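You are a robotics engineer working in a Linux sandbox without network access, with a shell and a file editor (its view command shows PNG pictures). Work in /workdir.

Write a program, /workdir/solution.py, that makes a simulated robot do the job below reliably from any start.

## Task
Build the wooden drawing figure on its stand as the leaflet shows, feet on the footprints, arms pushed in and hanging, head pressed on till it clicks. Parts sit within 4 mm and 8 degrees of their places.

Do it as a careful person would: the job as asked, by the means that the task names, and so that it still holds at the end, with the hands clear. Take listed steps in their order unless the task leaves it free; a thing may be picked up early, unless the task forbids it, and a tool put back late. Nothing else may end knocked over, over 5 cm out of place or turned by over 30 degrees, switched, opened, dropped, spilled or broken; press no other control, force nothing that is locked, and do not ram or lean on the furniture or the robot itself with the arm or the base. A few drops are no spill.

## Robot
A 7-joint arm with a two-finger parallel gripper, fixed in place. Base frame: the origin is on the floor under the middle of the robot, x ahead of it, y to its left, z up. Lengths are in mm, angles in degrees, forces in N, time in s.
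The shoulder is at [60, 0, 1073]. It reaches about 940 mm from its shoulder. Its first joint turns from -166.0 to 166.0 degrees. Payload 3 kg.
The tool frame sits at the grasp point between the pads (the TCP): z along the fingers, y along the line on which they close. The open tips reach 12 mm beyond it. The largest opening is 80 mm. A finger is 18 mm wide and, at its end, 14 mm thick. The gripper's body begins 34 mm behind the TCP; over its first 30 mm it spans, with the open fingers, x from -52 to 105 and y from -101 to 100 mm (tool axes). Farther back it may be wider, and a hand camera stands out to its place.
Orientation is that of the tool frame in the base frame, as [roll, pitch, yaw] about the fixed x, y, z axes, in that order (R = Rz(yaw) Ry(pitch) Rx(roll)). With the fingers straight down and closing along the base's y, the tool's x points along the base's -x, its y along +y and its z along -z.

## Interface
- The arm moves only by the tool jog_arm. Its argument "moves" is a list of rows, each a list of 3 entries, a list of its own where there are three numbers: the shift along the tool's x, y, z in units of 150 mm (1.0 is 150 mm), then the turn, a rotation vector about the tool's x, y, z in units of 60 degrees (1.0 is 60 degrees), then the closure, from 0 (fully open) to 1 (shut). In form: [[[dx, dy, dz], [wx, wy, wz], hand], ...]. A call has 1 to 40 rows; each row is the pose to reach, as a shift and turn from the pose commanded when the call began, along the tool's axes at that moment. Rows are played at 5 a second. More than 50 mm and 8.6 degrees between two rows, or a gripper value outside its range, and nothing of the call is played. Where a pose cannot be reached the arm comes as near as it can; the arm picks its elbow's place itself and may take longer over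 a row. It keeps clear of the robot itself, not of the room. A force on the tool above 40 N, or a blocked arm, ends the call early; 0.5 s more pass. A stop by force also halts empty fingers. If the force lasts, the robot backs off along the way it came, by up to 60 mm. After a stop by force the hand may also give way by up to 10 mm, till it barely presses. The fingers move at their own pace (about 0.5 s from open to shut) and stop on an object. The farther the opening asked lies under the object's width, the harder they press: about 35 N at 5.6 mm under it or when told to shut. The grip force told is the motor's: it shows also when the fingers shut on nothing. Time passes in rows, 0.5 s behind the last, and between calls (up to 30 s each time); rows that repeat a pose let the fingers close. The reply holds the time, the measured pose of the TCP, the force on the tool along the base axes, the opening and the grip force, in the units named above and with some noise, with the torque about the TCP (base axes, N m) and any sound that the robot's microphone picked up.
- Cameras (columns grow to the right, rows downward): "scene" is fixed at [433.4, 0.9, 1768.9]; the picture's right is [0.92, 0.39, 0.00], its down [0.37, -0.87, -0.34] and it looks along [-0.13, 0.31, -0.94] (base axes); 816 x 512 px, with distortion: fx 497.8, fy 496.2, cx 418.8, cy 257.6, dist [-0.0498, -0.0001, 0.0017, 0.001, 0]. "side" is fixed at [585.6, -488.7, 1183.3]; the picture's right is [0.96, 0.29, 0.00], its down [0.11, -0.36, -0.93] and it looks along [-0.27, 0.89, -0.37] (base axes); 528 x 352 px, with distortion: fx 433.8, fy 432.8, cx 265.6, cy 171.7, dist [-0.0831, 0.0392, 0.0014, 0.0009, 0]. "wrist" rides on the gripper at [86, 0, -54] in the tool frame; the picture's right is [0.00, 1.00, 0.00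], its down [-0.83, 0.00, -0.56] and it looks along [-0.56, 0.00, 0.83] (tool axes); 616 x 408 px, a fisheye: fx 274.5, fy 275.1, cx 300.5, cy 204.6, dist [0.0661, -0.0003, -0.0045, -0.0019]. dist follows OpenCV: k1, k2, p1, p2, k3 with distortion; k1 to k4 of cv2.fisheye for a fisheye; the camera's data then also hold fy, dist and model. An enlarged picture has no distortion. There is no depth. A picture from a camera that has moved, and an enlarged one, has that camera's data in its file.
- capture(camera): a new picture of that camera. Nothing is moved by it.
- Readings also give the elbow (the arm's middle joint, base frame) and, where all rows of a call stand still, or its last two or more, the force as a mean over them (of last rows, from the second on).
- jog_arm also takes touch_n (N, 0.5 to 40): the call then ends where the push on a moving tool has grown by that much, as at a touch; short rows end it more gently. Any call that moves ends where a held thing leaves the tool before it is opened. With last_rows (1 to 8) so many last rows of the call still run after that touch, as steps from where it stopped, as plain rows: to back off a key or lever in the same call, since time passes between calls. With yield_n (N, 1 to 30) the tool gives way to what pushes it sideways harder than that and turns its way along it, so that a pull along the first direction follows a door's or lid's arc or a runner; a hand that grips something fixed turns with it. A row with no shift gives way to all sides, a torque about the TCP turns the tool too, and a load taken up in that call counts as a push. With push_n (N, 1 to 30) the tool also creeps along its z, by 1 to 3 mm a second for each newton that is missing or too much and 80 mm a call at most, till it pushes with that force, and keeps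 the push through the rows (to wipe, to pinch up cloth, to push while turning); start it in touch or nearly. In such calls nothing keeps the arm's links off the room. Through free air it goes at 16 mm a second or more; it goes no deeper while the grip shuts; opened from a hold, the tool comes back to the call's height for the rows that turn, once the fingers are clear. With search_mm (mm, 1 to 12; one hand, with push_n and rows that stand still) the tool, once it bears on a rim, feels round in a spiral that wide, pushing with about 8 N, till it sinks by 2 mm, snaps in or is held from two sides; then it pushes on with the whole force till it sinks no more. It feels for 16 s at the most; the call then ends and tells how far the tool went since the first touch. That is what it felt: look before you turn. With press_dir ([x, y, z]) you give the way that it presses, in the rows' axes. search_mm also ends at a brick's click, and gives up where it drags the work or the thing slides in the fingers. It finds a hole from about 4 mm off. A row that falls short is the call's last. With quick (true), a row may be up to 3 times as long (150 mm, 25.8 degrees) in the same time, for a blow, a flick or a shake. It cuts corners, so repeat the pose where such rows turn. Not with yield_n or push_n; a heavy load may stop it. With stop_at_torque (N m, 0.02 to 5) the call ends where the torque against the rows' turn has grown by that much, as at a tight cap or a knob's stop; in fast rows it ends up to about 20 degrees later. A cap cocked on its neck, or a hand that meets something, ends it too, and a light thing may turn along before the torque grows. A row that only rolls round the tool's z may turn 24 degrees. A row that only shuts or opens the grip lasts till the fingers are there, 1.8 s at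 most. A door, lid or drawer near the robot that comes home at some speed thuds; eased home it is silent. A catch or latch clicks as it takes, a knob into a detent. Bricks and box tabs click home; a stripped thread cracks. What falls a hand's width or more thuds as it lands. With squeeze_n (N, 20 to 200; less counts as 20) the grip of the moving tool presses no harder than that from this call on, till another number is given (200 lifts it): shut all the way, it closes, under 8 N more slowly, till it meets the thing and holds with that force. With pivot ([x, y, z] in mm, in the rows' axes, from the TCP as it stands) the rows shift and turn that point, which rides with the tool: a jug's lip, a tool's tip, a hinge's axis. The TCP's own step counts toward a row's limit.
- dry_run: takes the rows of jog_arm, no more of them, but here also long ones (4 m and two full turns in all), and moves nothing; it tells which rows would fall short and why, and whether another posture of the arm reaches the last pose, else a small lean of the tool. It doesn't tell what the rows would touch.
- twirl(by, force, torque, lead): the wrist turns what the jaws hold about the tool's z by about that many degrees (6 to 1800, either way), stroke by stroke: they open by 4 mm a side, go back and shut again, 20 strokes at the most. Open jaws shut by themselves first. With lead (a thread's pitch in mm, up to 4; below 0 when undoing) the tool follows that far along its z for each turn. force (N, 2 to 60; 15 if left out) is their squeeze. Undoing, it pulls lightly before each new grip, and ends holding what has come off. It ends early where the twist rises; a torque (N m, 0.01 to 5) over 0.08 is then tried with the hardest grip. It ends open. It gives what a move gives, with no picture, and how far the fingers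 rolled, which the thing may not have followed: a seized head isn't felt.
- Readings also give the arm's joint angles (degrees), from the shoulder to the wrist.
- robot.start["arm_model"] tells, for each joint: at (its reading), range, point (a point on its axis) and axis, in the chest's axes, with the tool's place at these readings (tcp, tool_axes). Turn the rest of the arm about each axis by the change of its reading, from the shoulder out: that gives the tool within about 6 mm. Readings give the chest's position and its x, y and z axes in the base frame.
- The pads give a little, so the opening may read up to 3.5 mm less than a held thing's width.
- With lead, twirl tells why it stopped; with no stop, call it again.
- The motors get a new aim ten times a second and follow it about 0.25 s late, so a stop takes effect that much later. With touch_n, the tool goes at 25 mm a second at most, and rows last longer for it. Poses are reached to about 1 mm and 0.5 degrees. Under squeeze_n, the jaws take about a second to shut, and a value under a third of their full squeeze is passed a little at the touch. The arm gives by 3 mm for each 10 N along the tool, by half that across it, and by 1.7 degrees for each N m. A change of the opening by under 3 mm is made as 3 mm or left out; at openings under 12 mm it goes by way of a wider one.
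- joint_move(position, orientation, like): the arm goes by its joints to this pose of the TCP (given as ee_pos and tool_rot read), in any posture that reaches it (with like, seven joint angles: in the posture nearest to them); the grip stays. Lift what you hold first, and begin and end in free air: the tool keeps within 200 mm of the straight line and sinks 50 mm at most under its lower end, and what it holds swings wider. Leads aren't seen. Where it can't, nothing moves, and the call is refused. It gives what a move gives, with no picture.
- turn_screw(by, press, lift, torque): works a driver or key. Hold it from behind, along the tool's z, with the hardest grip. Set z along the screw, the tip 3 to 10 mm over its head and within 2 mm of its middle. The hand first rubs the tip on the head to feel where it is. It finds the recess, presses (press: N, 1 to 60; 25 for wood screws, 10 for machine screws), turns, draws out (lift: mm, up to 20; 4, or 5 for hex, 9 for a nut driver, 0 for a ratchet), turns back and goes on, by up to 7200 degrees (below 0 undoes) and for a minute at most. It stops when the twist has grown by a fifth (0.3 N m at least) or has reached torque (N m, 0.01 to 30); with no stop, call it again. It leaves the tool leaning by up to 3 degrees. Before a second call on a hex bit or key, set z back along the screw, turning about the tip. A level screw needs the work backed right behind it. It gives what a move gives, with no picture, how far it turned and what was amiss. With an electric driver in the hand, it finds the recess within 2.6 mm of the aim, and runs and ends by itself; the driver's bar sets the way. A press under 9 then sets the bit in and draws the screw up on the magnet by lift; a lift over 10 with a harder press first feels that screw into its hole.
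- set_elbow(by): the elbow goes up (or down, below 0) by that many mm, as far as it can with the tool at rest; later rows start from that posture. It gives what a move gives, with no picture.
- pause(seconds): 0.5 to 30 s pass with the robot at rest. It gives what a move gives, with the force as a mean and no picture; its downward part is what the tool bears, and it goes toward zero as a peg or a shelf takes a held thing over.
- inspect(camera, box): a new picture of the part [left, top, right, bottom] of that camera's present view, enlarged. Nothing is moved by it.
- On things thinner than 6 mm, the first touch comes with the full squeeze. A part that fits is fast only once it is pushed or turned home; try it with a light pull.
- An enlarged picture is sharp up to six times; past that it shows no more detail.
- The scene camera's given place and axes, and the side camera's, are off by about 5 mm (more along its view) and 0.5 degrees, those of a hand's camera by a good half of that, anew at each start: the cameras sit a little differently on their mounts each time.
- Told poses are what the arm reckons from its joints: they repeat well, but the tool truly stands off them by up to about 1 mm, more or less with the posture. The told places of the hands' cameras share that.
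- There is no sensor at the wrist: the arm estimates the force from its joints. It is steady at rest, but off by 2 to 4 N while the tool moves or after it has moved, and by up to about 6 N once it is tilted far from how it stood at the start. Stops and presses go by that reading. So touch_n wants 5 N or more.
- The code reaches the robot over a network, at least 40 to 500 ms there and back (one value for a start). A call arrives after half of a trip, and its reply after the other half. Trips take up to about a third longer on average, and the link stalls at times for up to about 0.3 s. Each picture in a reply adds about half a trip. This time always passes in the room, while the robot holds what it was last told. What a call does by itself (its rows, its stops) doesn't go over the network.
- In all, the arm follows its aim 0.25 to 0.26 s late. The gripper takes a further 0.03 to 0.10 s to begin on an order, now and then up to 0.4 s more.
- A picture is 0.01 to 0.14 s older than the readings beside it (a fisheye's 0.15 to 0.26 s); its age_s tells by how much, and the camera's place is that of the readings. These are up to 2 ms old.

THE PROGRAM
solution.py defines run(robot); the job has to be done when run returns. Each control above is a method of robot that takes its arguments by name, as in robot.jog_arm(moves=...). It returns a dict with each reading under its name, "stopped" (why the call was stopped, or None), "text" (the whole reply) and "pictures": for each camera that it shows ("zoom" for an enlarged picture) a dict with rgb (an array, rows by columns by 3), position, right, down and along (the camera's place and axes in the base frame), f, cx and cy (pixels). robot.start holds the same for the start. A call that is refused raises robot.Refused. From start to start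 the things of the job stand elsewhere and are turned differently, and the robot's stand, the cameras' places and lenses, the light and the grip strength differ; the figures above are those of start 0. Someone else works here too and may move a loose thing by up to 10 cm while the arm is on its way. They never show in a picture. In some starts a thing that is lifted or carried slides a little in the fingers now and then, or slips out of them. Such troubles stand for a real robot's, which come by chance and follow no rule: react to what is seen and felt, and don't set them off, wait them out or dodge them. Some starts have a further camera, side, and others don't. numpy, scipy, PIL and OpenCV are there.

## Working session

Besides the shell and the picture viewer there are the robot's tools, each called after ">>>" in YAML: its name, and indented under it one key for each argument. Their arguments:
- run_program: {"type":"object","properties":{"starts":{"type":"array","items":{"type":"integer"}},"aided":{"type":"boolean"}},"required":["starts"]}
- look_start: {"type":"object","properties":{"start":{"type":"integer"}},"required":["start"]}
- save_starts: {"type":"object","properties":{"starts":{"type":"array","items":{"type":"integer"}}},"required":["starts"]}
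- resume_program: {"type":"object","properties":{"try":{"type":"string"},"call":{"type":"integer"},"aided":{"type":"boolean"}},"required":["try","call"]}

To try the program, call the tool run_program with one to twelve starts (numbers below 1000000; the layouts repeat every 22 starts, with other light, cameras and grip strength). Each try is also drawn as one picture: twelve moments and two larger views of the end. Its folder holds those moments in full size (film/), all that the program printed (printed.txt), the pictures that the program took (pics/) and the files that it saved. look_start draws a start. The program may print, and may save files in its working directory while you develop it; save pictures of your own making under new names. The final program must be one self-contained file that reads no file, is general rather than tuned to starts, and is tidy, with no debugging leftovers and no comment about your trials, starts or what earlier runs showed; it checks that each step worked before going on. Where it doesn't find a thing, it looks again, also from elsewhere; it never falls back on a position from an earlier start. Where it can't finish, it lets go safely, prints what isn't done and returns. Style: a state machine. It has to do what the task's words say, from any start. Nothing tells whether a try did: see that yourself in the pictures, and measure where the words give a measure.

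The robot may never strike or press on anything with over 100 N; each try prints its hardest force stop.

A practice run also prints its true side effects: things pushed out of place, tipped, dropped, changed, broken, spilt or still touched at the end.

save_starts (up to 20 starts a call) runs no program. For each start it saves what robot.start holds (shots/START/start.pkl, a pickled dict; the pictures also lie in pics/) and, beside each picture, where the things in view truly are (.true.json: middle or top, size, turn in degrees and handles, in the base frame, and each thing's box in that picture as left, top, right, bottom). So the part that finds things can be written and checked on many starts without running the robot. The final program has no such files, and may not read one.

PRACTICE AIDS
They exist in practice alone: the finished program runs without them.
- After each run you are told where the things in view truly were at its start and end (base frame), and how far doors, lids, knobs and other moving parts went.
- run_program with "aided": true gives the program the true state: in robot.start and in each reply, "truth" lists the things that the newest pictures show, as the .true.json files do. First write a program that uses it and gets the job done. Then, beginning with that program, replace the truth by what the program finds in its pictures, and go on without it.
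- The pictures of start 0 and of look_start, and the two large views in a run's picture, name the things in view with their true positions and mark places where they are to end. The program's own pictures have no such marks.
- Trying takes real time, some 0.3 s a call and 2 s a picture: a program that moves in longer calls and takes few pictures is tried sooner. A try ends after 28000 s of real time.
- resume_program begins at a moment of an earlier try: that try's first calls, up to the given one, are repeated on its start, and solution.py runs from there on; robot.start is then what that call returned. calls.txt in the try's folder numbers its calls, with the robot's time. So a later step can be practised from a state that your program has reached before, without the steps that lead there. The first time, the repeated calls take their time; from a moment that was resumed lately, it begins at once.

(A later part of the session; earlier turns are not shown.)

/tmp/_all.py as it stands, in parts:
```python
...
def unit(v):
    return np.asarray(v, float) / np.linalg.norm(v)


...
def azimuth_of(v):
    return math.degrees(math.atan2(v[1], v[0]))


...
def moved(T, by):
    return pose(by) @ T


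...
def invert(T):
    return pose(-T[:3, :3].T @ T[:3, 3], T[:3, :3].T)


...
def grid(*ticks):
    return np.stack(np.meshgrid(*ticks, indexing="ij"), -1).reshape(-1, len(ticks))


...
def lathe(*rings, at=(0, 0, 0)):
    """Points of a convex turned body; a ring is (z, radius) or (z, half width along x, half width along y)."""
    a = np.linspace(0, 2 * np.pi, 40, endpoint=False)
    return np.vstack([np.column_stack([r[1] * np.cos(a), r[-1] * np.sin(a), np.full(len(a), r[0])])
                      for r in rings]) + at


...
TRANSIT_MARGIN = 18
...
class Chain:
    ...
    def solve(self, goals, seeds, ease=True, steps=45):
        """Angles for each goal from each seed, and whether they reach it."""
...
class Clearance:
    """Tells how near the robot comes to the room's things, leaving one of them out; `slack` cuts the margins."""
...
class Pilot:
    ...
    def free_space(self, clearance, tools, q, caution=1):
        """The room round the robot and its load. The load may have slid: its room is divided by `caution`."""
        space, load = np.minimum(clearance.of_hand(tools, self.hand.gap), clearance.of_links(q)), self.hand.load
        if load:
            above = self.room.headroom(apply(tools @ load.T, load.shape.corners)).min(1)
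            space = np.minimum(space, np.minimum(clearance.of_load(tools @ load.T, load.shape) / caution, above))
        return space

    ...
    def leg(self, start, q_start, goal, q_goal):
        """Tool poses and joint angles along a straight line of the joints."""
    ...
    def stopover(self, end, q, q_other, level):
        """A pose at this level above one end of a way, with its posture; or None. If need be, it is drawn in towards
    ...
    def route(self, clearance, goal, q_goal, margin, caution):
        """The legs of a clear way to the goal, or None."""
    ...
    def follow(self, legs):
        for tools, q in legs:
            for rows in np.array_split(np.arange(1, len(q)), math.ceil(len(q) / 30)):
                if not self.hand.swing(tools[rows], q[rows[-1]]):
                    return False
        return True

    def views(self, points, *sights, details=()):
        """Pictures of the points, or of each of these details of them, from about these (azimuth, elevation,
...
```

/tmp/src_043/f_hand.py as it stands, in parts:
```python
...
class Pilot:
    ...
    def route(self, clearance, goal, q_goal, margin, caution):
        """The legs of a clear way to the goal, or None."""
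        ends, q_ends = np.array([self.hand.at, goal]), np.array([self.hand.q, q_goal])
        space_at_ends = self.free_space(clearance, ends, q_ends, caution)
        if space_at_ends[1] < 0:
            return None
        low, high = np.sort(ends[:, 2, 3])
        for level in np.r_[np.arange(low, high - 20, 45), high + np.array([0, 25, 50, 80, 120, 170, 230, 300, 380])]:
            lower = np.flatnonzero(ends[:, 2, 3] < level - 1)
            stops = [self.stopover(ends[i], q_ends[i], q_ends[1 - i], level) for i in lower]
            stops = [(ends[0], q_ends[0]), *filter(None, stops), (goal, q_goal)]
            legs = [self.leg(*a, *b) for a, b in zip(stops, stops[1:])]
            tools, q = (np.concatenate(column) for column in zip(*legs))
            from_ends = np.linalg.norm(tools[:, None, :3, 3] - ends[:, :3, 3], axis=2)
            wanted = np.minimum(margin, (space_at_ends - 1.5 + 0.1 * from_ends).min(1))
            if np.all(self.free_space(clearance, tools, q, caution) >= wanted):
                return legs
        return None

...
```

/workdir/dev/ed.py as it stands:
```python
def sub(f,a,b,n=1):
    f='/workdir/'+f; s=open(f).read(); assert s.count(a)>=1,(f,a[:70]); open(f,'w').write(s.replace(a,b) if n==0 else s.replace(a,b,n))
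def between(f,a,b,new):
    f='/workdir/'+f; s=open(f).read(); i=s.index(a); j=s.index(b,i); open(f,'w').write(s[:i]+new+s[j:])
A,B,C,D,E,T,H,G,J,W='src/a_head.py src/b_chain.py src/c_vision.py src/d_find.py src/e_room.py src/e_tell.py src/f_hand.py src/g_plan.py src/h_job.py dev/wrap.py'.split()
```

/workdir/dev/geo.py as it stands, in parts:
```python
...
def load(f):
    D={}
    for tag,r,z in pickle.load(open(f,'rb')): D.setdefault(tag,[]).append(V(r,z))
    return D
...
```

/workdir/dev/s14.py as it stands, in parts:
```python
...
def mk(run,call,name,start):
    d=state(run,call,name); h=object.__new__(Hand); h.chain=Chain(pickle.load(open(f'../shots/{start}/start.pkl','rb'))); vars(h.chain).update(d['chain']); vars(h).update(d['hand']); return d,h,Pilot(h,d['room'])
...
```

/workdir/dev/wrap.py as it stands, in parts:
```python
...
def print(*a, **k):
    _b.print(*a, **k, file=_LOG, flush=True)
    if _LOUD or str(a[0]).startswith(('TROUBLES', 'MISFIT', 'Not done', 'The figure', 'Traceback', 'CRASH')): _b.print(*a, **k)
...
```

```bash
cd /workdir; sed -n 120,200p dev/wrap.py; sed -n 110,291p src/a_head.py; cat dev/t12.py | head -20
```

```text
        name = state.__name__
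        if job.plan is not plan and job.plan: plan = job.plan; print('  PLAN', _describe(plan, job.room))
        print('[%d|%.0fs|%.0f] %s' % (_S['calls'], _S['clock'], _time.time() - _S['t0'], name))
        if name in ('choose', 'approach', 'check', 'check_hold', 'align', 'recover', 'survey', 'set_on', 'push_in', 'press_head'): _dump(job, name)
        if _STOP and _STOP(job, name): break
        try: state = state()
        except Trouble as trouble:
            print('  TROUBLE %s: %s' % (name, trouble)); troubles.append('%d %s: %s' % (_S['calls'], name, str(trouble)[:60])); state = job.after_trouble(state, trouble)
        except Exception:
            print('CRASH', _tb.format_exc()[-900:]); break
    print('TROUBLES', troubles); print('MISFIT', {n: np.round(job.room.misfit(SLOTS[n]), 1).tolist() for n in job.room.built}); job.report()
_STOP = None
def peg(root, tip):
    return lathe((root, 3.5), (tip - 1.7, 3.5), (tip, 2.35))


class Shape:
    """A body made of convex pieces, in its own frame."""

    def __init__(self, *pieces, cell=3.0):
        self.pieces = pieces
        self.corners = np.vstack(pieces)
        self.low, self.high = self.corners.min(0), self.corners.max(0)
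        self.middle = (self.low + self.high) / 2
        self.radius = np.linalg.norm(self.corners - self.middle, axis=1).max()
        self.faces = [ConvexHull(p, qhull_options="QJ").equations for p in pieces]
        cells = grid(*[np.arange(m - cell * n, m + cell * n + 1, cell)
                       for m, n in zip(self.middle, np.ceil((self.high - self.middle) / cell) + 3)])
        depth, normal = self.distance(cells)
        self.inside = cells[depth < 0]
        self.around = cells[(depth > 1.5 * cell) & (depth < 3 * cell)]
        near = np.abs(depth) < cell * 0.6
        self.skin = cells[near] - depth[near, None] * normal[near]

    def distance(self, points):
        """How far points lie outside the body (about), and the outward direction there."""
        depth, normal = np.full(len(points), np.inf), np.zeros((len(points), 3))
        for faces in self.faces:
            gaps = points @ faces[:, :3].T + faces[:, 3]
            face, gap = gaps.argmax(1), gaps.max(1)
            nearer = gap < depth
            depth[nearer], normal[nearer] = gap[nearer], faces[face[nearer], :3]
        return depth, normal


@dataclass(eq=False)
class Thing:
    kind: str
    T: np.ndarray

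    @property
    def shape(self):
        return SHAPES[self.kind]

    @property
    def middle(self):
        return apply(self.T, self.shape.middle)

    @property
    def corners(self):
        return apply(self.T, self.shape.corners)

    @property
    def pieces(self):
        return [apply(self.T, p) for p in self.shape.pieces]

    @property
    def skin(self):
        return apply(self.T, self.shape.skin)


# ---------------------------------------------------------------------------------------------------- the kit
# A part's frame: the origin in the mouth of its hole, z up as built, toes towards -y. An arm's origin is in its
# shoulder ball, with the peg along x. The stand's origin is on its top, between the pins.

HALF_FOOT = np.array([[7.9, 10.6, 0], [10.1, -19.1, 0], [5.2, -34.6, 0], [6.5, 10.7, 11], [8.6, -6.4, 10.2],
                      [9.4, -20.8, 6.9], [5.5, -34.5, 4.9]])
SHAPES = {
    "lower leg": Shape(np.vstack([HALF_FOOT, HALF_FOOT * [-1, 1, 1]]),
                       lathe((10.5, 5), (13.1, 7.1), (16.7, 8), (19.1, 7.5), (21.2, 6.5)),
                       lathe((21.2, 6.7), (40, 8.85), (59.5, 10.5), (71, 9.3)),
                       lathe((70.5, 7.6), (72.4, 8.7), (77.8, 9.45), (81.2, 8.95), (83.9, 7.1)), peg(83.9, 100)),
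    "thigh": Shape(lathe((0, 9.3), (20, 11.2), (44.7, 12.5), (56.7, 10.5)),
                   lathe((56.7, 8.4), (60.3, 10.1), (63.6, 10.45), (67.7, 9.55), (70.8, 7.2)), peg(70.8, 84.9)),
    "hip block": Shape(lathe((0, 26.5), (3, 28.95), (11.1, 29.4), (24.1, 26.85), (31.6, 23.15), (33.8, 20.2))
                       * [1, 0.62, 1], peg(33.8, 70)),
    "waist ball": Shape(lathe((0, 14.65), (5, 16.55), (9, 17), (13, 16.55), (18, 14.55))),
    "chest block": Shape(lathe((0, 20.7), (19, 27), (40.2, 30.9), (53.5, 30.6), (58.6, 26), (62.8, 6.4))
                         * [1, 0.6, 1], peg(62, 73.8)),
    "head": Shape(lathe((0, 7.52), (11, 7.52)),
                  lathe((11, 7.55), (15, 11), (23.8, 14.15), (34, 15.5), (43, 14.3), (49.6, 10.45), (52.6, 4.8))),
    "arm": Shape(lathe(*[(11 * math.sin(a), 11 * math.cos(a)) for a in np.linspace(-1.4, 1.4, 11)]),
                 peg(8, 27)[:, [2, 0, 1]],
                 lathe((-8, 7.4), (-21.6, 8.3), (-56, 6.5)), lathe((-56, 6.4), (-67, 6.7), (-80, 6), (-108, 4.1)),
                 lathe((-108, 3, 4.5), (-117.3, 3.7, 8.7), (-128, 2.9, 6.4), (-132, 0.9, 2.2))),
    "stand": Shape(lathe((-22, 72), (0, 72)), *[lathe((0, 3), (20, 3), at=(x, 0, 0)) for x in (-17, 17)], cell=5),
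    "board": Shape(box((-130, -150, -9), (130, 150, 0)), cell=8),
    "hanger": Shape(box((-12, -12, 0), (12, 12, 128)), box((-30.5, -12, 128), (30.5, 12, 152)), cell=4),
    "leaflet": Shape(np.vstack([box((-210, 0, 0), (210, 4, 0)), box((-210, 189, 265), (210, 193, 265))]), cell=12),
}
FOOTPRINTS = [lathe((0, 12.1, 26.1), at=(x, -12, 0)) for x in (-17, 17)]
ROUND = ("thigh", "waist ball", "head")
# The ways a part can rest: what points up then, and the step in degrees at which its heading is tried.
RESTING = {
    "lower leg": [(Z, 15), ((1, 0.15, 0), 12), ((-1, 0.15, 0), 12), (-Y, 12)],
    "thigh": [(Z, 360), ((1, 0, -0.03), 12)],
    "hip block": [(Z, 15), (Y, 15)],
    "waist ball": [(Z, 360), ((0.5, 0, 0.87), 45), (X, 30)],
    "chest block": [(Z, 15), ((0, 1, 0.1), 15)],
    "head": [((0.97, 0, 0.22), 15), (Z, 360)],
    "arm": [((-0.25, 0.97, 0), 8), ((-0.25, -0.97, 0), 8), (X, 8)],
}
HANGER_ON_BOARD = shift(-20, 75)
BOARD_PINS = np.vstack([lathe((3, 3), (9, 3), at=(x, y, 0))[::10]
                        for x, y in ((-3, 14), (75, 23), (-8, -86), (71, -81))])


@dataclass
class Site:
    """Where a part may be gripped: a height on its axis and its width there. The jaws may have any heading round the
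    axis unless `spins` are given (at 0 they close along y), and are square to it unless `skew` says otherwise."""
    height: float
    width: float
    cost: float = 0
    spins: tuple = ()
    skew: float = 0


GRIP_SITES = {
    "lower leg": [Site(69, 21), Site(56, 21.5, 0.1), Site(42, 19.5, 0.5), Site(93, 7, 1.5), Site(96, 7, 2.5)],
    "thigh": [Site(52, 25), Site(43, 25.5), Site(28, 24.5, 0.4), Site(79, 7, 1.5), Site(82, 7, 2.5)],
    "hip block": [Site(47, 7), Site(58, 7, 0.3), Site(16, 37, 0.4, (0, 180)), Site(14, 59, 1, (90, 270))],
    "waist ball": [Site(9, 34), *[Site(9, 34.5, 1.5, skew=a) for a in (-30, 30)], Site(9, 18, 3, (0,), 90)],
    "chest block": [Site(44, 37, 0, (0, 180)), Site(32, 37, 0.5, (0, 180)), Site(44, 62, 0.6, (90, 270)),
                    Site(69, 7, 2)],
    "head": [Site(33, 31), Site(26.3, 54, 4, skew=90)],
    "arm": [Site(-30, 17, 0.3), Site(-44, 16), Site(-55, 14.5), Site(-66, 13.5), Site(-76, 13.5, 0.15),
            Site(-88, 12.5, 0.5), Site(-100, 11, 1.2), Site(-118, 8, 3, (90, 270)), Site(-15, 16, 3)],
}
MOST_TWIST = {"arm": 45, "thigh": 45, "lower leg": 45, "head": 30}


@dataclass(eq=False)
class Slot:
    """A place in the figure: its pose on the stand, the slots whose pegs or holes take it, and the way in."""
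    name: str
    kind: str
    T: np.ndarray
    carriers: tuple
    travel: float

    @property
    def axis(self):
        """The direction in which the part comes off, in its own frame."""
        return -X if self.kind == "arm" else Z

    @property
    def joint(self):
        """The point of the part that meets its carrier first: its peg's tip or its hole's mouth."""
        return 27 * X if self.kind == "arm" else 0 * Z


SIDES = {"right": -1, "left": 1}
STEPS = [
    [Slot(f"{side} lower leg", "lower leg", shift(17 * s), (), 20) for side, s in SIDES.items()],
    [Slot(f"{side} thigh", "thigh", shift(17 * s, 0, 84), (f"{side} lower leg",), 16) for side, s in SIDES.items()],
    [Slot("hip block", "hip block", shift(z=155), ("right thigh", "left thigh"), 14)],
    [Slot("waist ball", "waist ball", shift(z=189), ("hip block",), 36)],
    [Slot("chest block", "chest block", shift(z=207), ("hip block",), 18)],
    [Slot("head", "head", shift(z=269), ("chest block",), 12)],
    [Slot(f"{side} arm", "arm", shift(42 * s, 0, 252.9) @ turn(Z, 90 + 90 * s), ("chest block",), 16)
     for side, s in SIDES.items()],
]
SLOTS = {slot.name: slot for step in STEPS for slot in step}

NOMINAL_TABLE_HEIGHT = 741
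TALLEST_THING = 280
TRANSIT_MARGIN = 18
RELEASE_PLAY = 8
TWIST_PLAY = 4
LAST_LOOK = 45
BACK_OFF = 75
EMPTY_GAP = 2
FINGER_REACH = 11.5
NUDGE_GAP = 1
NUDGE_LEANS = (0, 15, -15, 30, -30, 45, -45, 58, -58)
CAMERA = pose((86, 0, -54), axes((-0.5624, 0, 0.8269), Y))
START_HEIGHT = 1150
SURE_SUPPORT = 0.8
GOOD_SUPPORT = 0.6
FAIR_SUPPORT = 0.5
LEAST_SUPPORT = 0.35
MOST_SETBACKS = 10
MOST_COLLISIONS = 2
from t6 import *
import os
def rooms():
    if os.path.exists('/tmp/rooms2.pkl'): return pickle.load(open('/tmp/rooms2.pkl','rb'))
    out={}
    for d in RUNS:
        n,V,room=setup(d); room.boards.sort(key=lambda b:apply(invert(room.leaflet.T),b.T[:3,3])[0])
        for b in room.boards:
            if b.T[:3,0]@room.leaflet.T[:3,0]<0: b.T=b.T@turn(Z,180)
        for z in (1,0):
            views=[V[k] for k in V if k.startswith('zone%d'%z)]; b=room.boards[z]; room.hanger=find_hanger(views,b) or room.hanger
            room.loose+=find_parts(views,room,b.T[:3,3],290,KIT)[0]
        for p in room.loose:
            if angle_between(p.T[:3,2],Z)<(13 if p.kind=='waist ball' else 5): p.T=pose(np.r_[p.T[:2,3],room.ground(p.T[None,:3,3])],axes(Z,p.T[:3,0]))
            p.T=moved(p.T,-Z*np.min(p.corners[:,2]-room.ground(p.corners)))
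        out[n]=room
    pickle.dump(out,open('/tmp/rooms2.pkl','wb')); return out
def describe(plan,room):
    G=plan.grip.on(plan.part); P=plan.goal.T@plan.grip.T; S=room.stand.T
    return '%-15s tilt %3.0f cost %5.2f | tcp z %5.1f lean %3.0f open %.0f/%.0f | pick lean %2.0f | place lean %2.0f from %4.0f cam %s spin %d | exit %s'%(plan.goal.slot.name if plan.goal.slot else 'REST '+plan.part.kind,angle_between(plan.part.T[:3,2],Z),plan.cost,plan.grip.T[2,3],angle_between(plan.grip.T[:3,2],-Z),plan.grip.width,plan.grip.opening,lean_of(G),lean_of(P),azimuth_of(-P[:3,2]@S[:3,:3]),'up' if P[2,0]>0.05 else 'down' if P[2,0]<-.05 else '-',plan.goal.spin,(np.round(plan.exit[-1]) if len(plan.exit) else '',plan.grip.twist,plan.grip.overhead))
```

```bash
cd /workdir; for s in 33 34 35; do echo == $s; grep -E "TROUBLE|PLAN.*arm|heard.*thud" runs/047_start$s/log.txt | cut -c1-190; done
```

```text
== 33
  PLAN left arm tilt 88 cost 11.97 | z -44.0 open 16/32 tw 0 | pick lean 2 | place lean 48 from -67 cam up spin -45 | exit [ 0.  0. 50.]
  PLAN left arm tilt 4 cost 1.66 | z -40.5 open 16/32 tw 0 | pick lean 52 | place lean 50 from -4 cam down spin 0 | exit 
  PLAN right arm tilt 90 cost 10.66 | z -53.6 open 14/30 tw 0 | pick lean 10 | place lean 37 from 65 cam down spin -45 | exit [  0.   0. 120.]
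  TROUBLE check_hold: the arm cannot be made out in the jaws
  PLAN right arm tilt 90 cost 11.26 | z -53.4 open 14/30 tw 0 | pick lean 9 | place lean 37 from 69 cam down spin -45 | exit 
  TROUBLE check_hold: the arm cannot be made out in the jaws
  PLAN right arm tilt 90 cost 12.22 | z -53.4 open 14/30 tw 0 | pick lean 9 | place lean 37 from 70 cam down spin -45 | exit 
  TROUBLE check_hold: the arm cannot be made out in the jaws
  PLAN right arm tilt 90 cost 13.04 | z -53.3 open 14/30 tw 0 | pick lean 10 | place lean 22 from 59 cam down spin -60 | exit 
    leanfit 0.33/40  TROUBLE push_in: the chest cannot be watched from here
      heard thud call 794
  TROUBLE check: the right arm is not to be seen in its place
  PLAN right arm tilt 89 cost 1.91 | z -44.0 open 16/32 tw 0 | pick lean 1 | place lean 70 from -130 cam up spin 25 | exit [ 0.  0. 50.]
  PLAN right arm tilt 7 cost 2.79 | z -52.2 open 14/30 tw 0 | pick lean 62 | place lean 60 from -173 cam up spin 0 | exit 
TROUBLES ['728 check_hold: the arm cannot be made out in the jaws', '733 check_hold: the arm cannot be made out in the jaws', '738 check_hold: the arm cannot be made out in the jaws', '792 p
== 34
  TROUBLE find_stand: the stand is not in sight
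  PLAN right arm tilt 91 cost 22.32 | z -77.0 open 14/30 tw 0 | pick lean 9 | place lean 27 from 113 cam up spin -75 | exit [  0.   0. 120.]
  PLAN right arm tilt 4 cost 2.63 | z -52.2 open 14/30 tw 0 | pick lean 63 | place lean 60 from 177 cam up spin 0 | exit 
  PLAN REST arm tilt 90 cost 4.66 | z -30.0 open 17/39 tw -15 | pick lean 0 | place lean 0 from 12 cam - spin 0 | exit [ 0.  0. 60.]
  TROUBLE take: the part slipped out of the fingers
  TROUBLE choose: the arm cannot be gripped where it is
  PLAN REST arm tilt 90 cost 4.23 | z -28.6 open 17/33 tw 0 over | pick lean 10 | place lean 10 from 65 cam up spin 0 | exit [  0.   0. 120.]
  PLAN left arm tilt 87 cost 11.70 | z -88.0 open 12/28 tw 0 | pick lean 3 | place lean 70 from -176 cam down spin -75 | exit [ 0.  0. 50.]
  TROUBLE align: the part's seat cannot be seen
  TROUBLE find_figure: the stand is not in sight
  TROUBLE find_figure: the stand is not in sight
  TROUBLE find_figure: the stand is not in sight
  TROUBLE find_figure: the stand is not in sight
  TROUBLE find_figure: the stand is not in sight
  TROUBLE find_figure: the stand is not in sight
  TROUBLE find_figure: the stand is not in sight
  TROUBLE find_figure: the stand is not in sight
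  TROUBLE find_figure: the stand is not in sight
  TROUBLE find_figure: the stand is not in sight
  TROUBLE find_figure: the stand is not in sight
TROUBLES ['2 find_stand: the stand is not in sight', '688 take: the part slipped out of the fingers', '746 choose: the arm cannot be gripped where it is', "862 align: the part's seat cannot 
== 35
  TROUBLE find_stand: the stand is not in sight
      heard thud call 105
  TROUBLE carry: the part slipped out of the fingers
  TROUBLE approach: something has been moved
  TROUBLE approach: something has been moved
  TROUBLE approach: something has been moved
  PLAN left arm tilt 89 cost 23.50 | z -80.0 open 14/30 tw 0 | pick lean 31 | place lean 50 from -64 cam up spin -75 | exit [  0.   0. 160.]
  TROUBLE take: the part slipped out of the fingers
  PLAN left arm tilt 88 cost 12.55 | z -77.4 open 14/30 tw 0 | pick lean 12 | place lean 78 from -166 cam down spin -75 | exit [  0.   0. 160.]
  TROUBLE check_hold: the arm cannot be made out in the jaws
  PLAN left arm tilt 88 cost 11.35 | z -77.5 open 14/30 tw 0 | pick lean 12 | place lean 75 from -170 cam - spin -90 | exit 
  TROUBLE check_hold: the arm cannot be made out in the jaws
  PLAN left arm tilt 88 cost 11.89 | z -77.9 open 14/30 tw 0 | pick lean 12 | place lean 78 from -166 cam down spin -75 | exit 
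  TROUBLE check_hold: the arm cannot be made out in the jaws
  PLAN left arm tilt 88 cost 12.85 | z -78.0 open 14/30 tw 0 | pick lean 12 | place lean 75 from -170 cam - spin -90 | exit 
  TROUBLE check_hold: the arm cannot be made out in the jaws
  PLAN REST arm tilt 88 cost 3.83 | z -77.7 open 14/30 tw 0 | pick lean 12 | place lean 12 from -114 cam down spin 0 | exit 
  PLAN left arm tilt 89 cost 22.00 | z -44.0 open 16/32 tw 0 | pick lean 1 | place lean 62 from -48 cam up spin -35 | exit [ 0.  0. 50.]
  TROUBLE choose: the arm cannot be gripped where it is
  PLAN NUDGE arm by [-13.7 -51.2   0. ] lean 30 cost 0.1
  TROUBLE approach: something has been moved
  PLAN NUDGE arm by [-51.2 -13.7   0. ] lean 30 cost 0.0
  PLAN right arm tilt 88 cost 10.18 | z -77.4 open 14/30 tw 0 | pick lean 12 | place lean 76 from 15 cam down spin -75 | exit [ 0.  0. 50.]
  TROUBLE check_hold: the arm cannot be made out in the jaws
  PLAN right arm tilt 87 cost 11.68 | z -77.5 open 14/30 tw 0 | pick lean 13 | place lean 72 from 16 cam down spin -75 | exit 
  TROUBLE check_hold: the arm cannot be made out in the jaws
  PLAN right arm tilt 87 cost 12.70 | z -77.2 open 14/30 tw 0 | pick lean 13 | place lean 73 from 16 cam down spin -75 | exit 
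  TROUBLE check_hold: the arm cannot be made out in the jaws
  PLAN right arm tilt 87 cost 13.71 | z -77.2 open 14/30 tw 0 | pick lean 13 | place lean 73 from 16 cam down spin -75 | exit 
  TROUBLE check_hold: the arm cannot be made out in the jaws
  PLAN REST arm tilt 87 cost 4.48 | z -77.2 open 14/30 tw 0 | pick lean 13 | place lean 13 from 82 cam down spin 0 | exit 
  PLAN REST arm tilt 87 cost 3.47 | z -66.0 open 14/30 tw 0 | pick lean 3 | place lean 3 from 66 cam down spin 0 | exit [ 0.  0. 50.]
  PLAN right arm tilt 85 cost 12.04 | z -67.4 open 14/30 tw 0 | pick lean 15 | place lean 88 from -10 cam - spin 90 | exit [ 0.  0. 50.]
  TROUBLE carry: there is no clear way to the part's place
  PLAN right arm tilt 85 cost 13.56 | z -67.0 open 14/30 tw 0 | pick lean 15 | place lean 88 from -10 cam - spin 90 | exit 
  TROUBLE carry: there is no clear way to the part's place
  PLAN right arm tilt 85 cost 14.56 | z -67.0 open 14/30 tw 0 | pick lean 15 | place lean 88 from -10 cam - spin 90 | exit 
  TROUBLE carry: there is no clear way to the part's place
  PLAN right arm tilt 85 cost 15.56 | z -67.0 open 14/30 tw 0 | pick lean 15 | place lean 88 from -10 cam - spin 90 | exit 
  TROUBLE carry: there is no clear way to the part's place
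  PLAN REST arm tilt 85 cost 3.77 | z -67.0 open 14/30 tw 0 | pick lean 15 | place lean 15 from 68 cam down spin 0 | exit 
  PLAN REST arm tilt 85 cost 3.67 | z -66.6 open 14/30 tw 0 | pick lean 24 | place lean 24 from 54 cam down spin 0 | exit 
  PLAN REST arm tilt 86 cost 3.06 | z -55.0 open 14/30 tw 0 | pick lean 4 | place lean 4 from 69 cam down spin 0 | exit [ 0.  0. 50.]
  TROUBLE approach: the arm lies otherwise than it seemed
TROUBLES ['2 find_stand: the stand is not in sight', '105 carry: the part slipped out of the fingers', '316 approach: something has been moved', '465 approach: something has been moved', '54
```

```bash
cd /workdir; ls runs/047_start34/*.xz | tail -22 | xargs -n1 basename | tr '\n' ' '; echo; ls runs/047_start35/*.xz | tail -70 | xargs -n1 basename | tr '\n' ' '; echo;  ls runs/047_start33/*.xz | tail -32 | xargs -n1 basename | tr '\n' ' '; cat dev/s36.py; cat src/b_chain.py
```

```text
s0747_survey.xz s0772_approach.xz s0772_choose.xz s0789_check_hold.xz s0797_check.xz s0814_choose.xz s0814_survey.xz s0840_approach.xz s0840_choose.xz s0857_check_hold.xz s0860_align.xz s0862_recover.xz s0865_recover.xz s0866_recover.xz s0867_recover.xz s0868_recover.xz s0869_recover.xz s0870_recover.xz s0871_recover.xz s0872_recover.xz s0873_recover.xz s0874_recover.xz 
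s0753_check.xz s0766_choose.xz s0766_survey.xz s0788_approach.xz s0788_choose.xz s0806_check_hold.xz s0808_recover.xz s0810_check_hold.xz s0812_recover.xz s0815_check_hold.xz s0817_recover.xz s0819_check_hold.xz s0821_recover.xz s0825_check_hold.xz s0833_check.xz s0848_choose.xz s0848_survey.xz s0872_approach.xz s0872_choose.xz s0889_check_hold.xz s0892_align.xz s0907_push_in.xz s0926_check.xz s0952_choose.xz s0952_recover.xz s0953_choose.xz s0953_survey.xz s0979_approach.xz s0979_choose.xz s0984_recover.xz s0985_choose.xz s0985_survey.xz s1011_approach.xz s1011_choose.xz s1041_check.xz s1057_choose.xz s1057_survey.xz s1082_approach.xz s1082_choose.xz s1104_check_hold.xz s1106_recover.xz s1109_check_hold.xz s1111_recover.xz s1113_check_hold.xz s1115_recover.xz s1117_check_hold.xz s1119_recover.xz s1125_check_hold.xz s1133_check.xz s1159_choose.xz s1159_survey.xz s1186_approach.xz s1186_choose.xz s1200_check_hold.xz s1208_check.xz s1234_choose.xz s1234_survey.xz s1260_approach.xz s1260_choose.xz s1273_recover.xz s1274_recover.xz s1275_recover.xz s1276_recover.xz s1278_check_hold.xz s1284_check_hold.xz s1292_check.xz s1317_choose.xz s1317_survey.xz s1343_approach.xz s1343_choose.xz 
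s0638_push_in.xz s0657_check.xz s0673_approach.xz s0673_choose.xz s0691_check.xz s0710_approach.xz s0710_choose.xz s0726_check_hold.xz s0728_recover.xz s0731_check_hold.xz s0733_recover.xz s0736_check_hold.xz s0738_recover.xz s0742_check_hold.xz s0745_align.xz s0760_push_in.xz s0792_recover.xz s0796_check.xz s0821_recover.xz s0838_check.xz s0853_choose.xz s0853_survey.xz s0879_approach.xz s0879_choose.xz s0896_check_hold.xz s0899_align.xz s0914_push_in.xz s0945_check.xz s0961_approach.xz s0961_choose.xz s0981_check.xz s0996_choose.xz from s14 import *
for run,call,st in (('047_start35',1274,13),('043_start29',1193,7)):
    d,h,P=mk(run,call,'recover',st); room=d['room']; cl=Clearance(room,h.chain); F=pose(room.stand.T[:3,3]-22*Z,room.leaflet.T[:3,:3]); plan=d['plan']
    goal=moved(plan.goal.T@invert(h.load.T),plan.goal.out*plan.goal.standoff); (q,),(ok,)=h.chain.solve(goal,[plan.q],ease=False,steps=20)
    ends,q_ends=np.array([h.at,goal]),np.array([h.q,q]); low,high=np.sort(ends[:,2,3])
    print(run,h.q.round(),q.round(),ok,apply(invert(F),ends[:,:3,3]).round().tolist(),P.free_space(cl,ends,q_ends))
    for level in high + np.array([0, 50, 120, 230]):
        lower = np.flatnonzero(ends[:, 2, 3] < level - 1)
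        s = [P.stopover(ends[i], q_ends[i], q_ends[1 - i], level) for i in lower]
        stops = [(ends[0], q_ends[0]), *filter(None, s), (goal, q)]
        legs = [P.leg(*a, *b) for a, b in zip(stops, stops[1:])]
        print('  ',round(level),[x is not None for x in s],[(round(cl.of_hand(t,h.gap).min()),round(cl.of_links(qq).min()),round(cl.of_load(t@h.load.T,h.load.shape).min()),round(room.headroom(apply(t@h.load.T,h.load.shape.corners)).min())) for t,qq in legs])


# ---------------------------------------------------------------------------------------------------- kinematics

class Chain:
    """The arm's joints: where the links are, and which angles give a pose."""

    def __init__(self, start):
        model = start["arm_model"]
        chest = np.array(start["chest position"], float)
        self.at = np.array(model["at"], float)
        self.low, self.high = np.array(model["range"], float).T
        self.point = np.array(model["point"], float) + chest
        self.axis = np.array([unit(axis) for axis in model["axis"]])
        self.cross = np.array([np.cross(np.eye(3), axis) for axis in self.axis])
        self.tool = pose(model["tcp"] + chest, Rotation.from_matrix(np.transpose(model["tool_axes"])).as_matrix())

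    def forward(self, q):
        """Tool poses, and each joint's point and axis, for rows of angles."""
        change = np.radians(np.atleast_2d(q) - self.at)
        R, t = np.tile(np.eye(3), (len(change), 1, 1)), np.zeros((len(change), 3))
        points, directions = [], []
        for j, K in enumerate(self.cross):
            points.append(R @ self.point[j] + t)
            directions.append(R @ self.axis[j])
            sin, cos = np.sin(change[:, j, None, None]), np.cos(change[:, j, None, None])
            R = R @ (np.eye(3) + sin * K + (1 - cos) * (K @ K))
            t = points[-1] - R @ self.point[j]
        T = np.tile(np.eye(4), (len(change), 1, 1))
        T[:, :3, :3], T[:, :3, 3] = R, t
        return T @ self.tool, np.stack(points, 1), np.stack(directions, 1)

    def strain(self, q):
        """How far a posture is from an easy one, with the elbow up and not far back, and no joint near its end."""
        room = np.minimum(q - self.low, self.high - q)
        elbow_back = -np.sin(np.radians(q[..., 1])) * np.cos(np.radians(q[..., 0]))
        return (np.sum((np.clip(25 - room, 0, None) / 15) ** 2, -1) + (np.clip(elbow_back - 0.5, 0, None) / 0.1) ** 2
                + (q[..., 2] / 70) ** 2 + (q[..., 4] / 130) ** 2)

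    def solve(self, goals, seeds, ease=True, steps=45):
        """Angles for each goal from each seed, and whether they reach it."""
        q = np.array(seeds, float)
        goals = np.broadcast_to(goals, (len(q), 4, 4))
        for step in range(steps + 1):
            T, points, directions = self.forward(q)
            miss = np.hstack([(goals[:, :3, 3] - T[:, :3, 3]) / 300,
                              Rotation.from_matrix(goals[:, :3, :3] @ T[:, :3, :3].transpose(0, 2, 1)).as_rotvec()])
            size = np.linalg.norm(miss, axis=1)
            if step == steps:
                return q, size < 0.002
            Jt = np.concatenate([np.cross(directions, T[:, None, :3, 3] - points) / 300, directions], 2)
            J = Jt.transpose(0, 2, 1)
            inverse = Jt @ np.linalg.inv(J @ Jt + 0.002 * np.eye(6))
            move = np.degrees(inverse @ (miss * np.minimum(1, 0.5 / (size + 1e-9))[:, None])[..., None])[..., 0]
            if ease and step < steps - 8:
                slope = self.strain(q[:, None] + np.eye(7)) - self.strain(q[:, None] - np.eye(7))
                move -= ((np.eye(7) - inverse @ J) @ np.clip(120 * slope, -8, 8)[..., None])[..., 0]
            q = np.clip(q + move, self.low + 2, self.high - 2)

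    def postures(self, goals, dislike):
        """The best posture for each goal, by its strain and by `dislike`, and its strain (infinite where none)."""
        goals = np.reshape(goals, (-1, 4, 4))
        wrist = goals[:, :3, 3] - 210 * goals[:, :3, 2] - self.point[0]
        seeds = np.array([[0, 10, 0, 120, roll, bend, last] for roll, bend in ((0, 50), (80, 60), (-80, 60))
                          for last in (-150, -45, 60)], float)
        q = np.tile(seeds, (len(goals), 1, 1))
        q[:, :, 0] = np.degrees(np.arctan2(wrist[:, 1], wrist[:, 0]))[:, None]
        q, good = self.solve(np.repeat(goals, len(seeds), 0), q.reshape(-1, 7))
        cost = np.where(good, self.strain(q), np.inf).reshape(len(goals), -1)
        best, rows = (cost + dislike(q).reshape(cost.shape)).argmin(1), np.arange(len(goals))
        return q.reshape(len(goals), -1, 7)[rows, best], cost[rows, best]
```

```bash
cd /workdir; cp -r src /tmp/src_047; cat > /tmp/e1.py <<'EOF'
exec(open('/workdir/dev/ed.py').read())
between(H,'    def route(self, clearance','    def follow(self','''    def route(self, clearance, start, end, margin, caution):
        """The legs of a clear way between two (pose, posture), or None."""
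        ends, q_ends = (np.array(column) for column in zip(start, end))
        space_at_ends = self.free_space(clearance, ends, q_ends, caution)
        if space_at_ends[1] < 0:
            return None
        low, high = np.sort(ends[:, 2, 3])
        for level in np.r_[np.arange(low, high - 20, 45), high + np.array([0, 25, 50, 80, 120, 170, 230, 300, 380])]:
            lower = np.flatnonzero(ends[:, 2, 3] < level - 1)
            stops = [start, *filter(None, (self.stopover(ends[i], q_ends[i], q_ends[1 - i], level) for i in lower)), end]
            legs = [self.leg(*a, *b) for a, b in zip(stops, stops[1:])]
            tools, q = (np.concatenate(column) for column in zip(*legs))
            from_ends = np.linalg.norm(tools[:, None, :3, 3] - ends[:, :3, 3], axis=2)
            wanted = np.minimum(margin, (space_at_ends - 1.5 + 0.1 * from_ends).min(1))
            if np.all(self.free_space(clearance, tools, q, caution) >= wanted):
                return legs
        return None

    def sidestep(self, clearance, tool, q):
        """The roomiest (pose, posture) that a short, straight and clear way from this one leads to."""
        directions = [unit(direction) for direction in grid(*[(-1, 0, 1)] * 3) if direction.any()]
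        lengths = np.arange(0, 91, 9)
        tools = np.array([moved(tool, direction * length) for direction in directions for length in lengths])
        postures, reached = self.chain.solve(tools, np.tile(q, (len(tools), 1)), ease=False, steps=12)
        space = np.where(reached, self.free_space(clearance, tools, postures), -np.inf).reshape(-1, len(lengths))
        clear = np.logical_and.accumulate(space >= min(space[0, 0] - 0.5, 3), axis=1)
        best = np.where(clear, np.minimum(space, 30) - lengths / 20, -np.inf).argmax()
        return tools[best], postures[best]

    def ways_to(self, goals, like):
        """Clear ways to these poses: wide ones first, then narrow ones, then those with a sidestep at each end."""
        clearance, start, ends = Clearance(self.room, self.chain), (self.hand.at, self.hand.q), []
        for goal in goals:
            if like is None:
                (q,), (strain,) = self.chain.postures(goal, lambda q: np.abs(q - self.hand.q).max(1) / 200)
                reached = np.isfinite(strain)
            else:
                (q,), (reached,) = self.chain.solve(goal, [like], ease=False, steps=20)
            if reached:
                ends.append((goal, q))
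                yield self.route(clearance, start, ends[-1], 28, 2)
        for (margin, caution), end in product(((TRANSIT_MARGIN, 1.5), (3, 1)), ends):
            yield self.route(clearance, start, end, margin, caution)
        for goal, q in ends:
            if like is not None or self.free_space(clearance, goal[None], q[None])[0] > 0:
                first, last = self.sidestep(clearance, *start), self.sidestep(clearance, goal, q)
                legs = self.route(clearance, first, last, 5, 1)
                yield legs and [self.leg(*start, *first), *legs, self.leg(*last, goal, q)]

    def travel(self, *goals, like=None):
        """Goes to the first of these poses that can be reached, in a posture like the given one; tells if it did."""
        for _ in range(3):
            legs = next(filter(None, self.ways_to(goals, like)), None)
            if not legs or self.follow(legs):
                return bool(legs)
        return False

''')
EOF
python /tmp/e1.py; grep -h -c REFUSED runs/04[37]*/log.txt runs/03[678]*/log.txt | tr '\n' ' '; grep -h REFUSED runs/04[37]*/log.txt | head -8 | cut -c1-330; cat dev/lib.py | head -40
```

```text
0 0 6 0 0 0 0 0 1 1 0 0 14 0 0 0 2 6 0 0 0 0 0 0 0 46 1 0 0 0 0 0 21       REFUSED joint_move it found no way there; nothing moved {'position': array([ 355., -129., 1121.]), 'orientation': array([ 180.,   29., -141.]), 'like': array([-50., -50.,   9., 157.,  37.,  73., -94.])} from [ -26.  -12.    5.  116.   18.  100. -136.]
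      REFUSED joint_move it found no way there; nothing moved {'position': array([ 355., -129., 1119.]), 'orientation': array([-180.,   29., -141.]), 'like': array([-50., -50.,   9., 157.,  38.,  73., -94.])} from [-38. -50.   0. 158.  31.  68. -88.]
      REFUSED joint_move it found no way there; nothing moved {'position': array([ 355., -129., 1135.]), 'orientation': array([-180.,   29., -141.]), 'like': array([-50., -50.,   9., 155.,  37.,  75., -93.])} from [ -24.  -35.    2.  143.   18.   72. -122.]
      REFUSED joint_move it found no way there; nothing moved {'position': array([ 355., -129., 1119.]), 'orientation': array([-180.,   29., -141.]), 'like': array([-50., -50.,   9., 157.,  37.,  73., -94.])} from [-38. -50.  -0. 156.  29.  70. -86.]
      REFUSED joint_move it found no way there; nothing moved {'position': array([ 356., -128., 1114.]), 'orientation': array([-180.,   29., -141.]), 'like': array([-49., -50.,   9., 158.,  38.,  72., -94.])} from [-29. -22.   4. 128.  22.  86. -59.]
      REFUSED joint_move it found no way there; nothing moved {'position': array([ 356., -127., 1164.]), 'orientation': array([-180.,   29., -141.]), 'like': array([-50., -51.,   8., 151.,  36.,  78., -91.])} from [-11. -22.   5. 127.  -4.  96. -69.]
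      REFUSED joint_move it found no way there; nothing moved {'position': array([ 394.,   21., 1092.]), 'orientation': array([-180.,    9., -135.]), 'like': array([-44., -56.,  37., 154.,  40.,  76., -76.])} from [-13. -28.  17. 130.  20.  85. -38.]
      REFUSED joint_move it found no way there; nothing moved {'position': array([ 343.,  327., 1061.]), 'orientation': array([-162.,  -39.,   23.]), 'like': array([  24.,  -19.,   12.,  143., -136.,  -19.,  -29.])} from [ 22. -10.   8. 132. -92.   8. -55.]
import glob,json,pickle,time,sys
_src=''.join(open(f).read() for f in sorted(glob.glob('/workdir/src/[a-y]_*.py')))
open('/tmp/_all.py','w').write(_src)
exec(compile(_src,'/tmp/_all.py','exec'))
np.set_printoptions(precision=2,suppress=True,linewidth=170)
def loadview(f,mount=None):
    z=json.load(open(f[:-3]+'json')); z['rgb']=cv2.imread(f)[...,::-1].copy(); v=View(z,np.ones(3))
    if mount is not None: v.T=v.told@mount
    return v
def mount_of(m): return pose(m[:3],Rotation.from_rotvec(m[3:],degrees=True).as_matrix())
def overlay(v,bodies,size=None,step=6,gain=1.0):
    im=np.clip(v.rgb[...,::-1]*gain,0,255).astype(np.uint8).copy()
    for k,pcs in enumerate(bodies):
        for u in v.outline(pcs,step)[1]: cv2.circle(im,(int(u[0]*16),int(u[1]*16)),14,[(255,0,255),(255,255,0),(0,0,255),(255,0,0)][k%4],-1,cv2.LINE_AA,4)
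    return im if size is None else cv2.resize(im,(size,int(size*im.shape[0]/im.shape[1])),interpolation=cv2.INTER_AREA)
def sheet(ims,cols,name='/tmp/m.png'):
    H=max(i.shape[0] for i in ims); W=max(i.shape[1] for i in ims); M=np.zeros((-(-len(ims)//cols)*H,cols*W,3),np.uint8)
    for k,i in enumerate(ims): M[k//cols*H:k//cols*H+i.shape[0],k%cols*W:k%cols*W+i.shape[1]]=i if i.ndim==3 else i[...,None]
    cv2.imwrite(name,M)
def loadrun(d,mount=None):
    log=json.load(open(d+'/log.json')); F=sorted(glob.glob(d+'/pics/*zoom.png')); out={}; g=np.ones(3)
    for tag,e in log.items():
        f=F[e['n']]; z=json.load(open(f[:-3]+'json')); z['rgb']=cv2.imread(f)[...,::-1].copy(); v=View(z,g); g=v.gains
        if mount is not None: v.T=v.told@mount
        v.covered=v.silhouette([apply(np.array(e['at']),p) for p in hand_pieces(e['gap'],0.5)[:7]],2); out[tag]=v
    return out
RUNS=sorted(glob.glob('/workdir/runs/01[67]_*'),key=lambda d:int(d.split('start')[1]))
exec(open('/workdir/dev/wrap.py').read().split('def _unplain')[1].join(['def _unplain','']).split('_RESUME = None')[0].replace('_pickle','pickle'))
def state(run,call,name): return _undump(open(sorted(glob.glob('/workdir/runs/%s/s%04d_%s.xz'%(run,call,name)) or glob.glob('/workdir/runs/%s*/s%04d_%s.xz'%(run,call,name)))[0],'rb').read())
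def zoomviews(run,mount):
    out=[]; g=np.ones(3)
    for f in sorted(glob.glob('/workdir/runs/%s*/pics/*zoom.png'%run)):
        z=json.load(open(f[:-3]+'json')); z['rgb']=cv2.imread(f)[...,::-1].copy(); v=View(z,g); g=v.gains; v.T=v.told@mount; v.file=f; out.append(v)
    return out
def inspects(run):
    d=sorted(glob.glob('/workdir/runs/%s*'%run))[0]
    calls=[int(l.split()[0]) for l in open(d+'/calls.txt') if 'inspect' in l]
    F=sorted(glob.glob(d+'/pics/*zoom.png'),key=lambda f:int(f.split('/')[-1].split('_')[0]))
    n=min(len(calls),len(F)); return dict(zip(calls[-n:],F[-n:]))
def view_at(run,call,hand,gap):
```

```bash
cd /workdir; cat > /tmp/e1.py <<'EOF'
exec(open('/workdir/dev/ed.py').read())
between(H,'    def ways_to(self','    def follow(self','''    def way(self, clearance, end, margin, caution):
        return self.route(clearance, (self.hand.at, self.hand.q), end, margin, caution)

    def way_with_sidesteps(self, clearance, end):
        """The legs of a way that first leaves a tight place, and enters one last; or None."""
        start = self.hand.at, self.hand.q
        first, last = self.sidestep(clearance, *start), self.sidestep(clearance, *end)
        legs = self.route(clearance, first, last, 5, 1)
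        return legs and [self.leg(*start, *first), *legs, self.leg(*last, *end)]

    def posture(self, goal, like):
        """A posture for a pose, like the given one or else near the present one; or None."""
        if like is None:
            (q,), (strain,) = self.chain.postures(goal, lambda q: np.abs(q - self.hand.q).max(1) / 200)
            return q if np.isfinite(strain) else None
        (q,), (reached,) = self.chain.solve(goal, [like], ease=False, steps=20)
        return q if reached else None

    def travel(self, *goals, like=None):
        """Goes to the first of these poses that can be reached, in a posture like the given one; tells if it did."""
        clearance = Clearance(self.room, self.chain)
        for (margin, caution), goal in product(((28, 2), (TRANSIT_MARGIN, 1.5), (3, 1), (None, 1)), goals):
            q = self.posture(goal, like)
            if q is None:
                continue
            if margin:
                legs = self.route(clearance, (self.hand.at, self.hand.q), (goal, q), margin, caution)
            else:
                legs = self.route_with_sidesteps(clearance, (self.hand.at, self.hand.q), (goal, q))
            if legs and self.follow(legs):
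                return True
        return False

''')
between(H,'    def way(self','    def posture(self','''    def route_with_sidesteps(self, clearance, start, end):
        """The legs of a clear way out of a tight place or into one, or None."""
        if self.free_space(clearance, end[0][None], end[1][None])[0] < -self.room.slack - 1:
            return None
        first, last = self.sidestep(clearance, *start), self.sidestep(clearance, *end)
        legs = self.route(clearance, first, last, 5, 1)
        return legs and [self.leg(*start, *first), *legs, self.leg(*last, *end)]

''')
sub(H,'''            stops = [start, *filter(None, (self.stopover(ends[i], q_ends[i], q_ends[1 - i], level) for i in lower)), end]
''','''            stops = [self.stopover(ends[i], q_ends[i], q_ends[1 - i], level) for i in lower]
            stops = [start, *filter(None, stops), end]
''')
EOF
python /tmp/e1.py; cd dev; cat > s37.py <<'EOF'
from s14 import *
def show(P,cl,legs,h):
    print('   ',legs and [(t[-1][:3,3].round().tolist(),round(P.free_space(cl,t,q).min(),1)) for t,q in legs])
for run,call,st in (('047_start35',1274,13),('043_start29',1193,7),('047_start34',866,12)):
    d,h,P=mk(run,call,'recover',st); room=d['room']; cl=Clearance(room,h.chain); plan=d['plan']
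    print(run,h.at[:3,3].round(),room.slack,P.free_space(cl,h.at[None],h.q[None]))
    P.follow=lambda legs:(show(P,cl,legs,h),True)[1]; t=time.time()
    if st!=12:
        goal=moved(plan.goal.T@invert(h.load.T),plan.goal.out*plan.goal.standoff); print(P.travel(goal,like=plan.q),time.time()-t)
    else:
        h.photograph=lambda p:1; c=room.stand.T[:3,3]
        print(P.views(c+lathe((0,190),(150,150)),(azimuth_of(-c)-50,60,520)),time.time()-t)
EOF
python s37.py
```

```text
047_start35 [578. 171. 813.] 2 [19.13]
    [([565.0, 158.0, 813.0], np.float64(19.3)), ([565.0, 158.0, 1185.0], np.float64(27.7)), ([276.0, 438.0, 1185.0], np.float64(19.3)), ([276.0, 438.0, 1015.0], np.float64(28.4)), ([308.0, 470.0, 1015.0], np.float64(-1.2))]
True 3.2266104221343994
043_start29 [294. 551. 807.] 2 [-0.55]
    [([268.0, 577.0, 833.0], np.float64(-0.5)), ([268.0, 577.0, 1063.0], np.float64(30.0)), ([464.0, 149.0, 1063.0], np.float64(9.6)), ([464.0, 149.0, 815.0], np.float64(19.0)), ([483.0, 168.0, 815.0], np.float64(6.7))]
True 7.171626567840576
047_start34 [472. 249. 993.] 2 [1.47]
    [([441.0, 217.0, 993.0], np.float64(1.4)), ([441.0, 217.0, 1038.0], np.float64(30.0)), ([286.0, 385.0, 1243.0], np.float64(7.9)), ([286.0, 385.0, 1243.0], np.float64(30.0))]
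[1] 19.988580226898193
```

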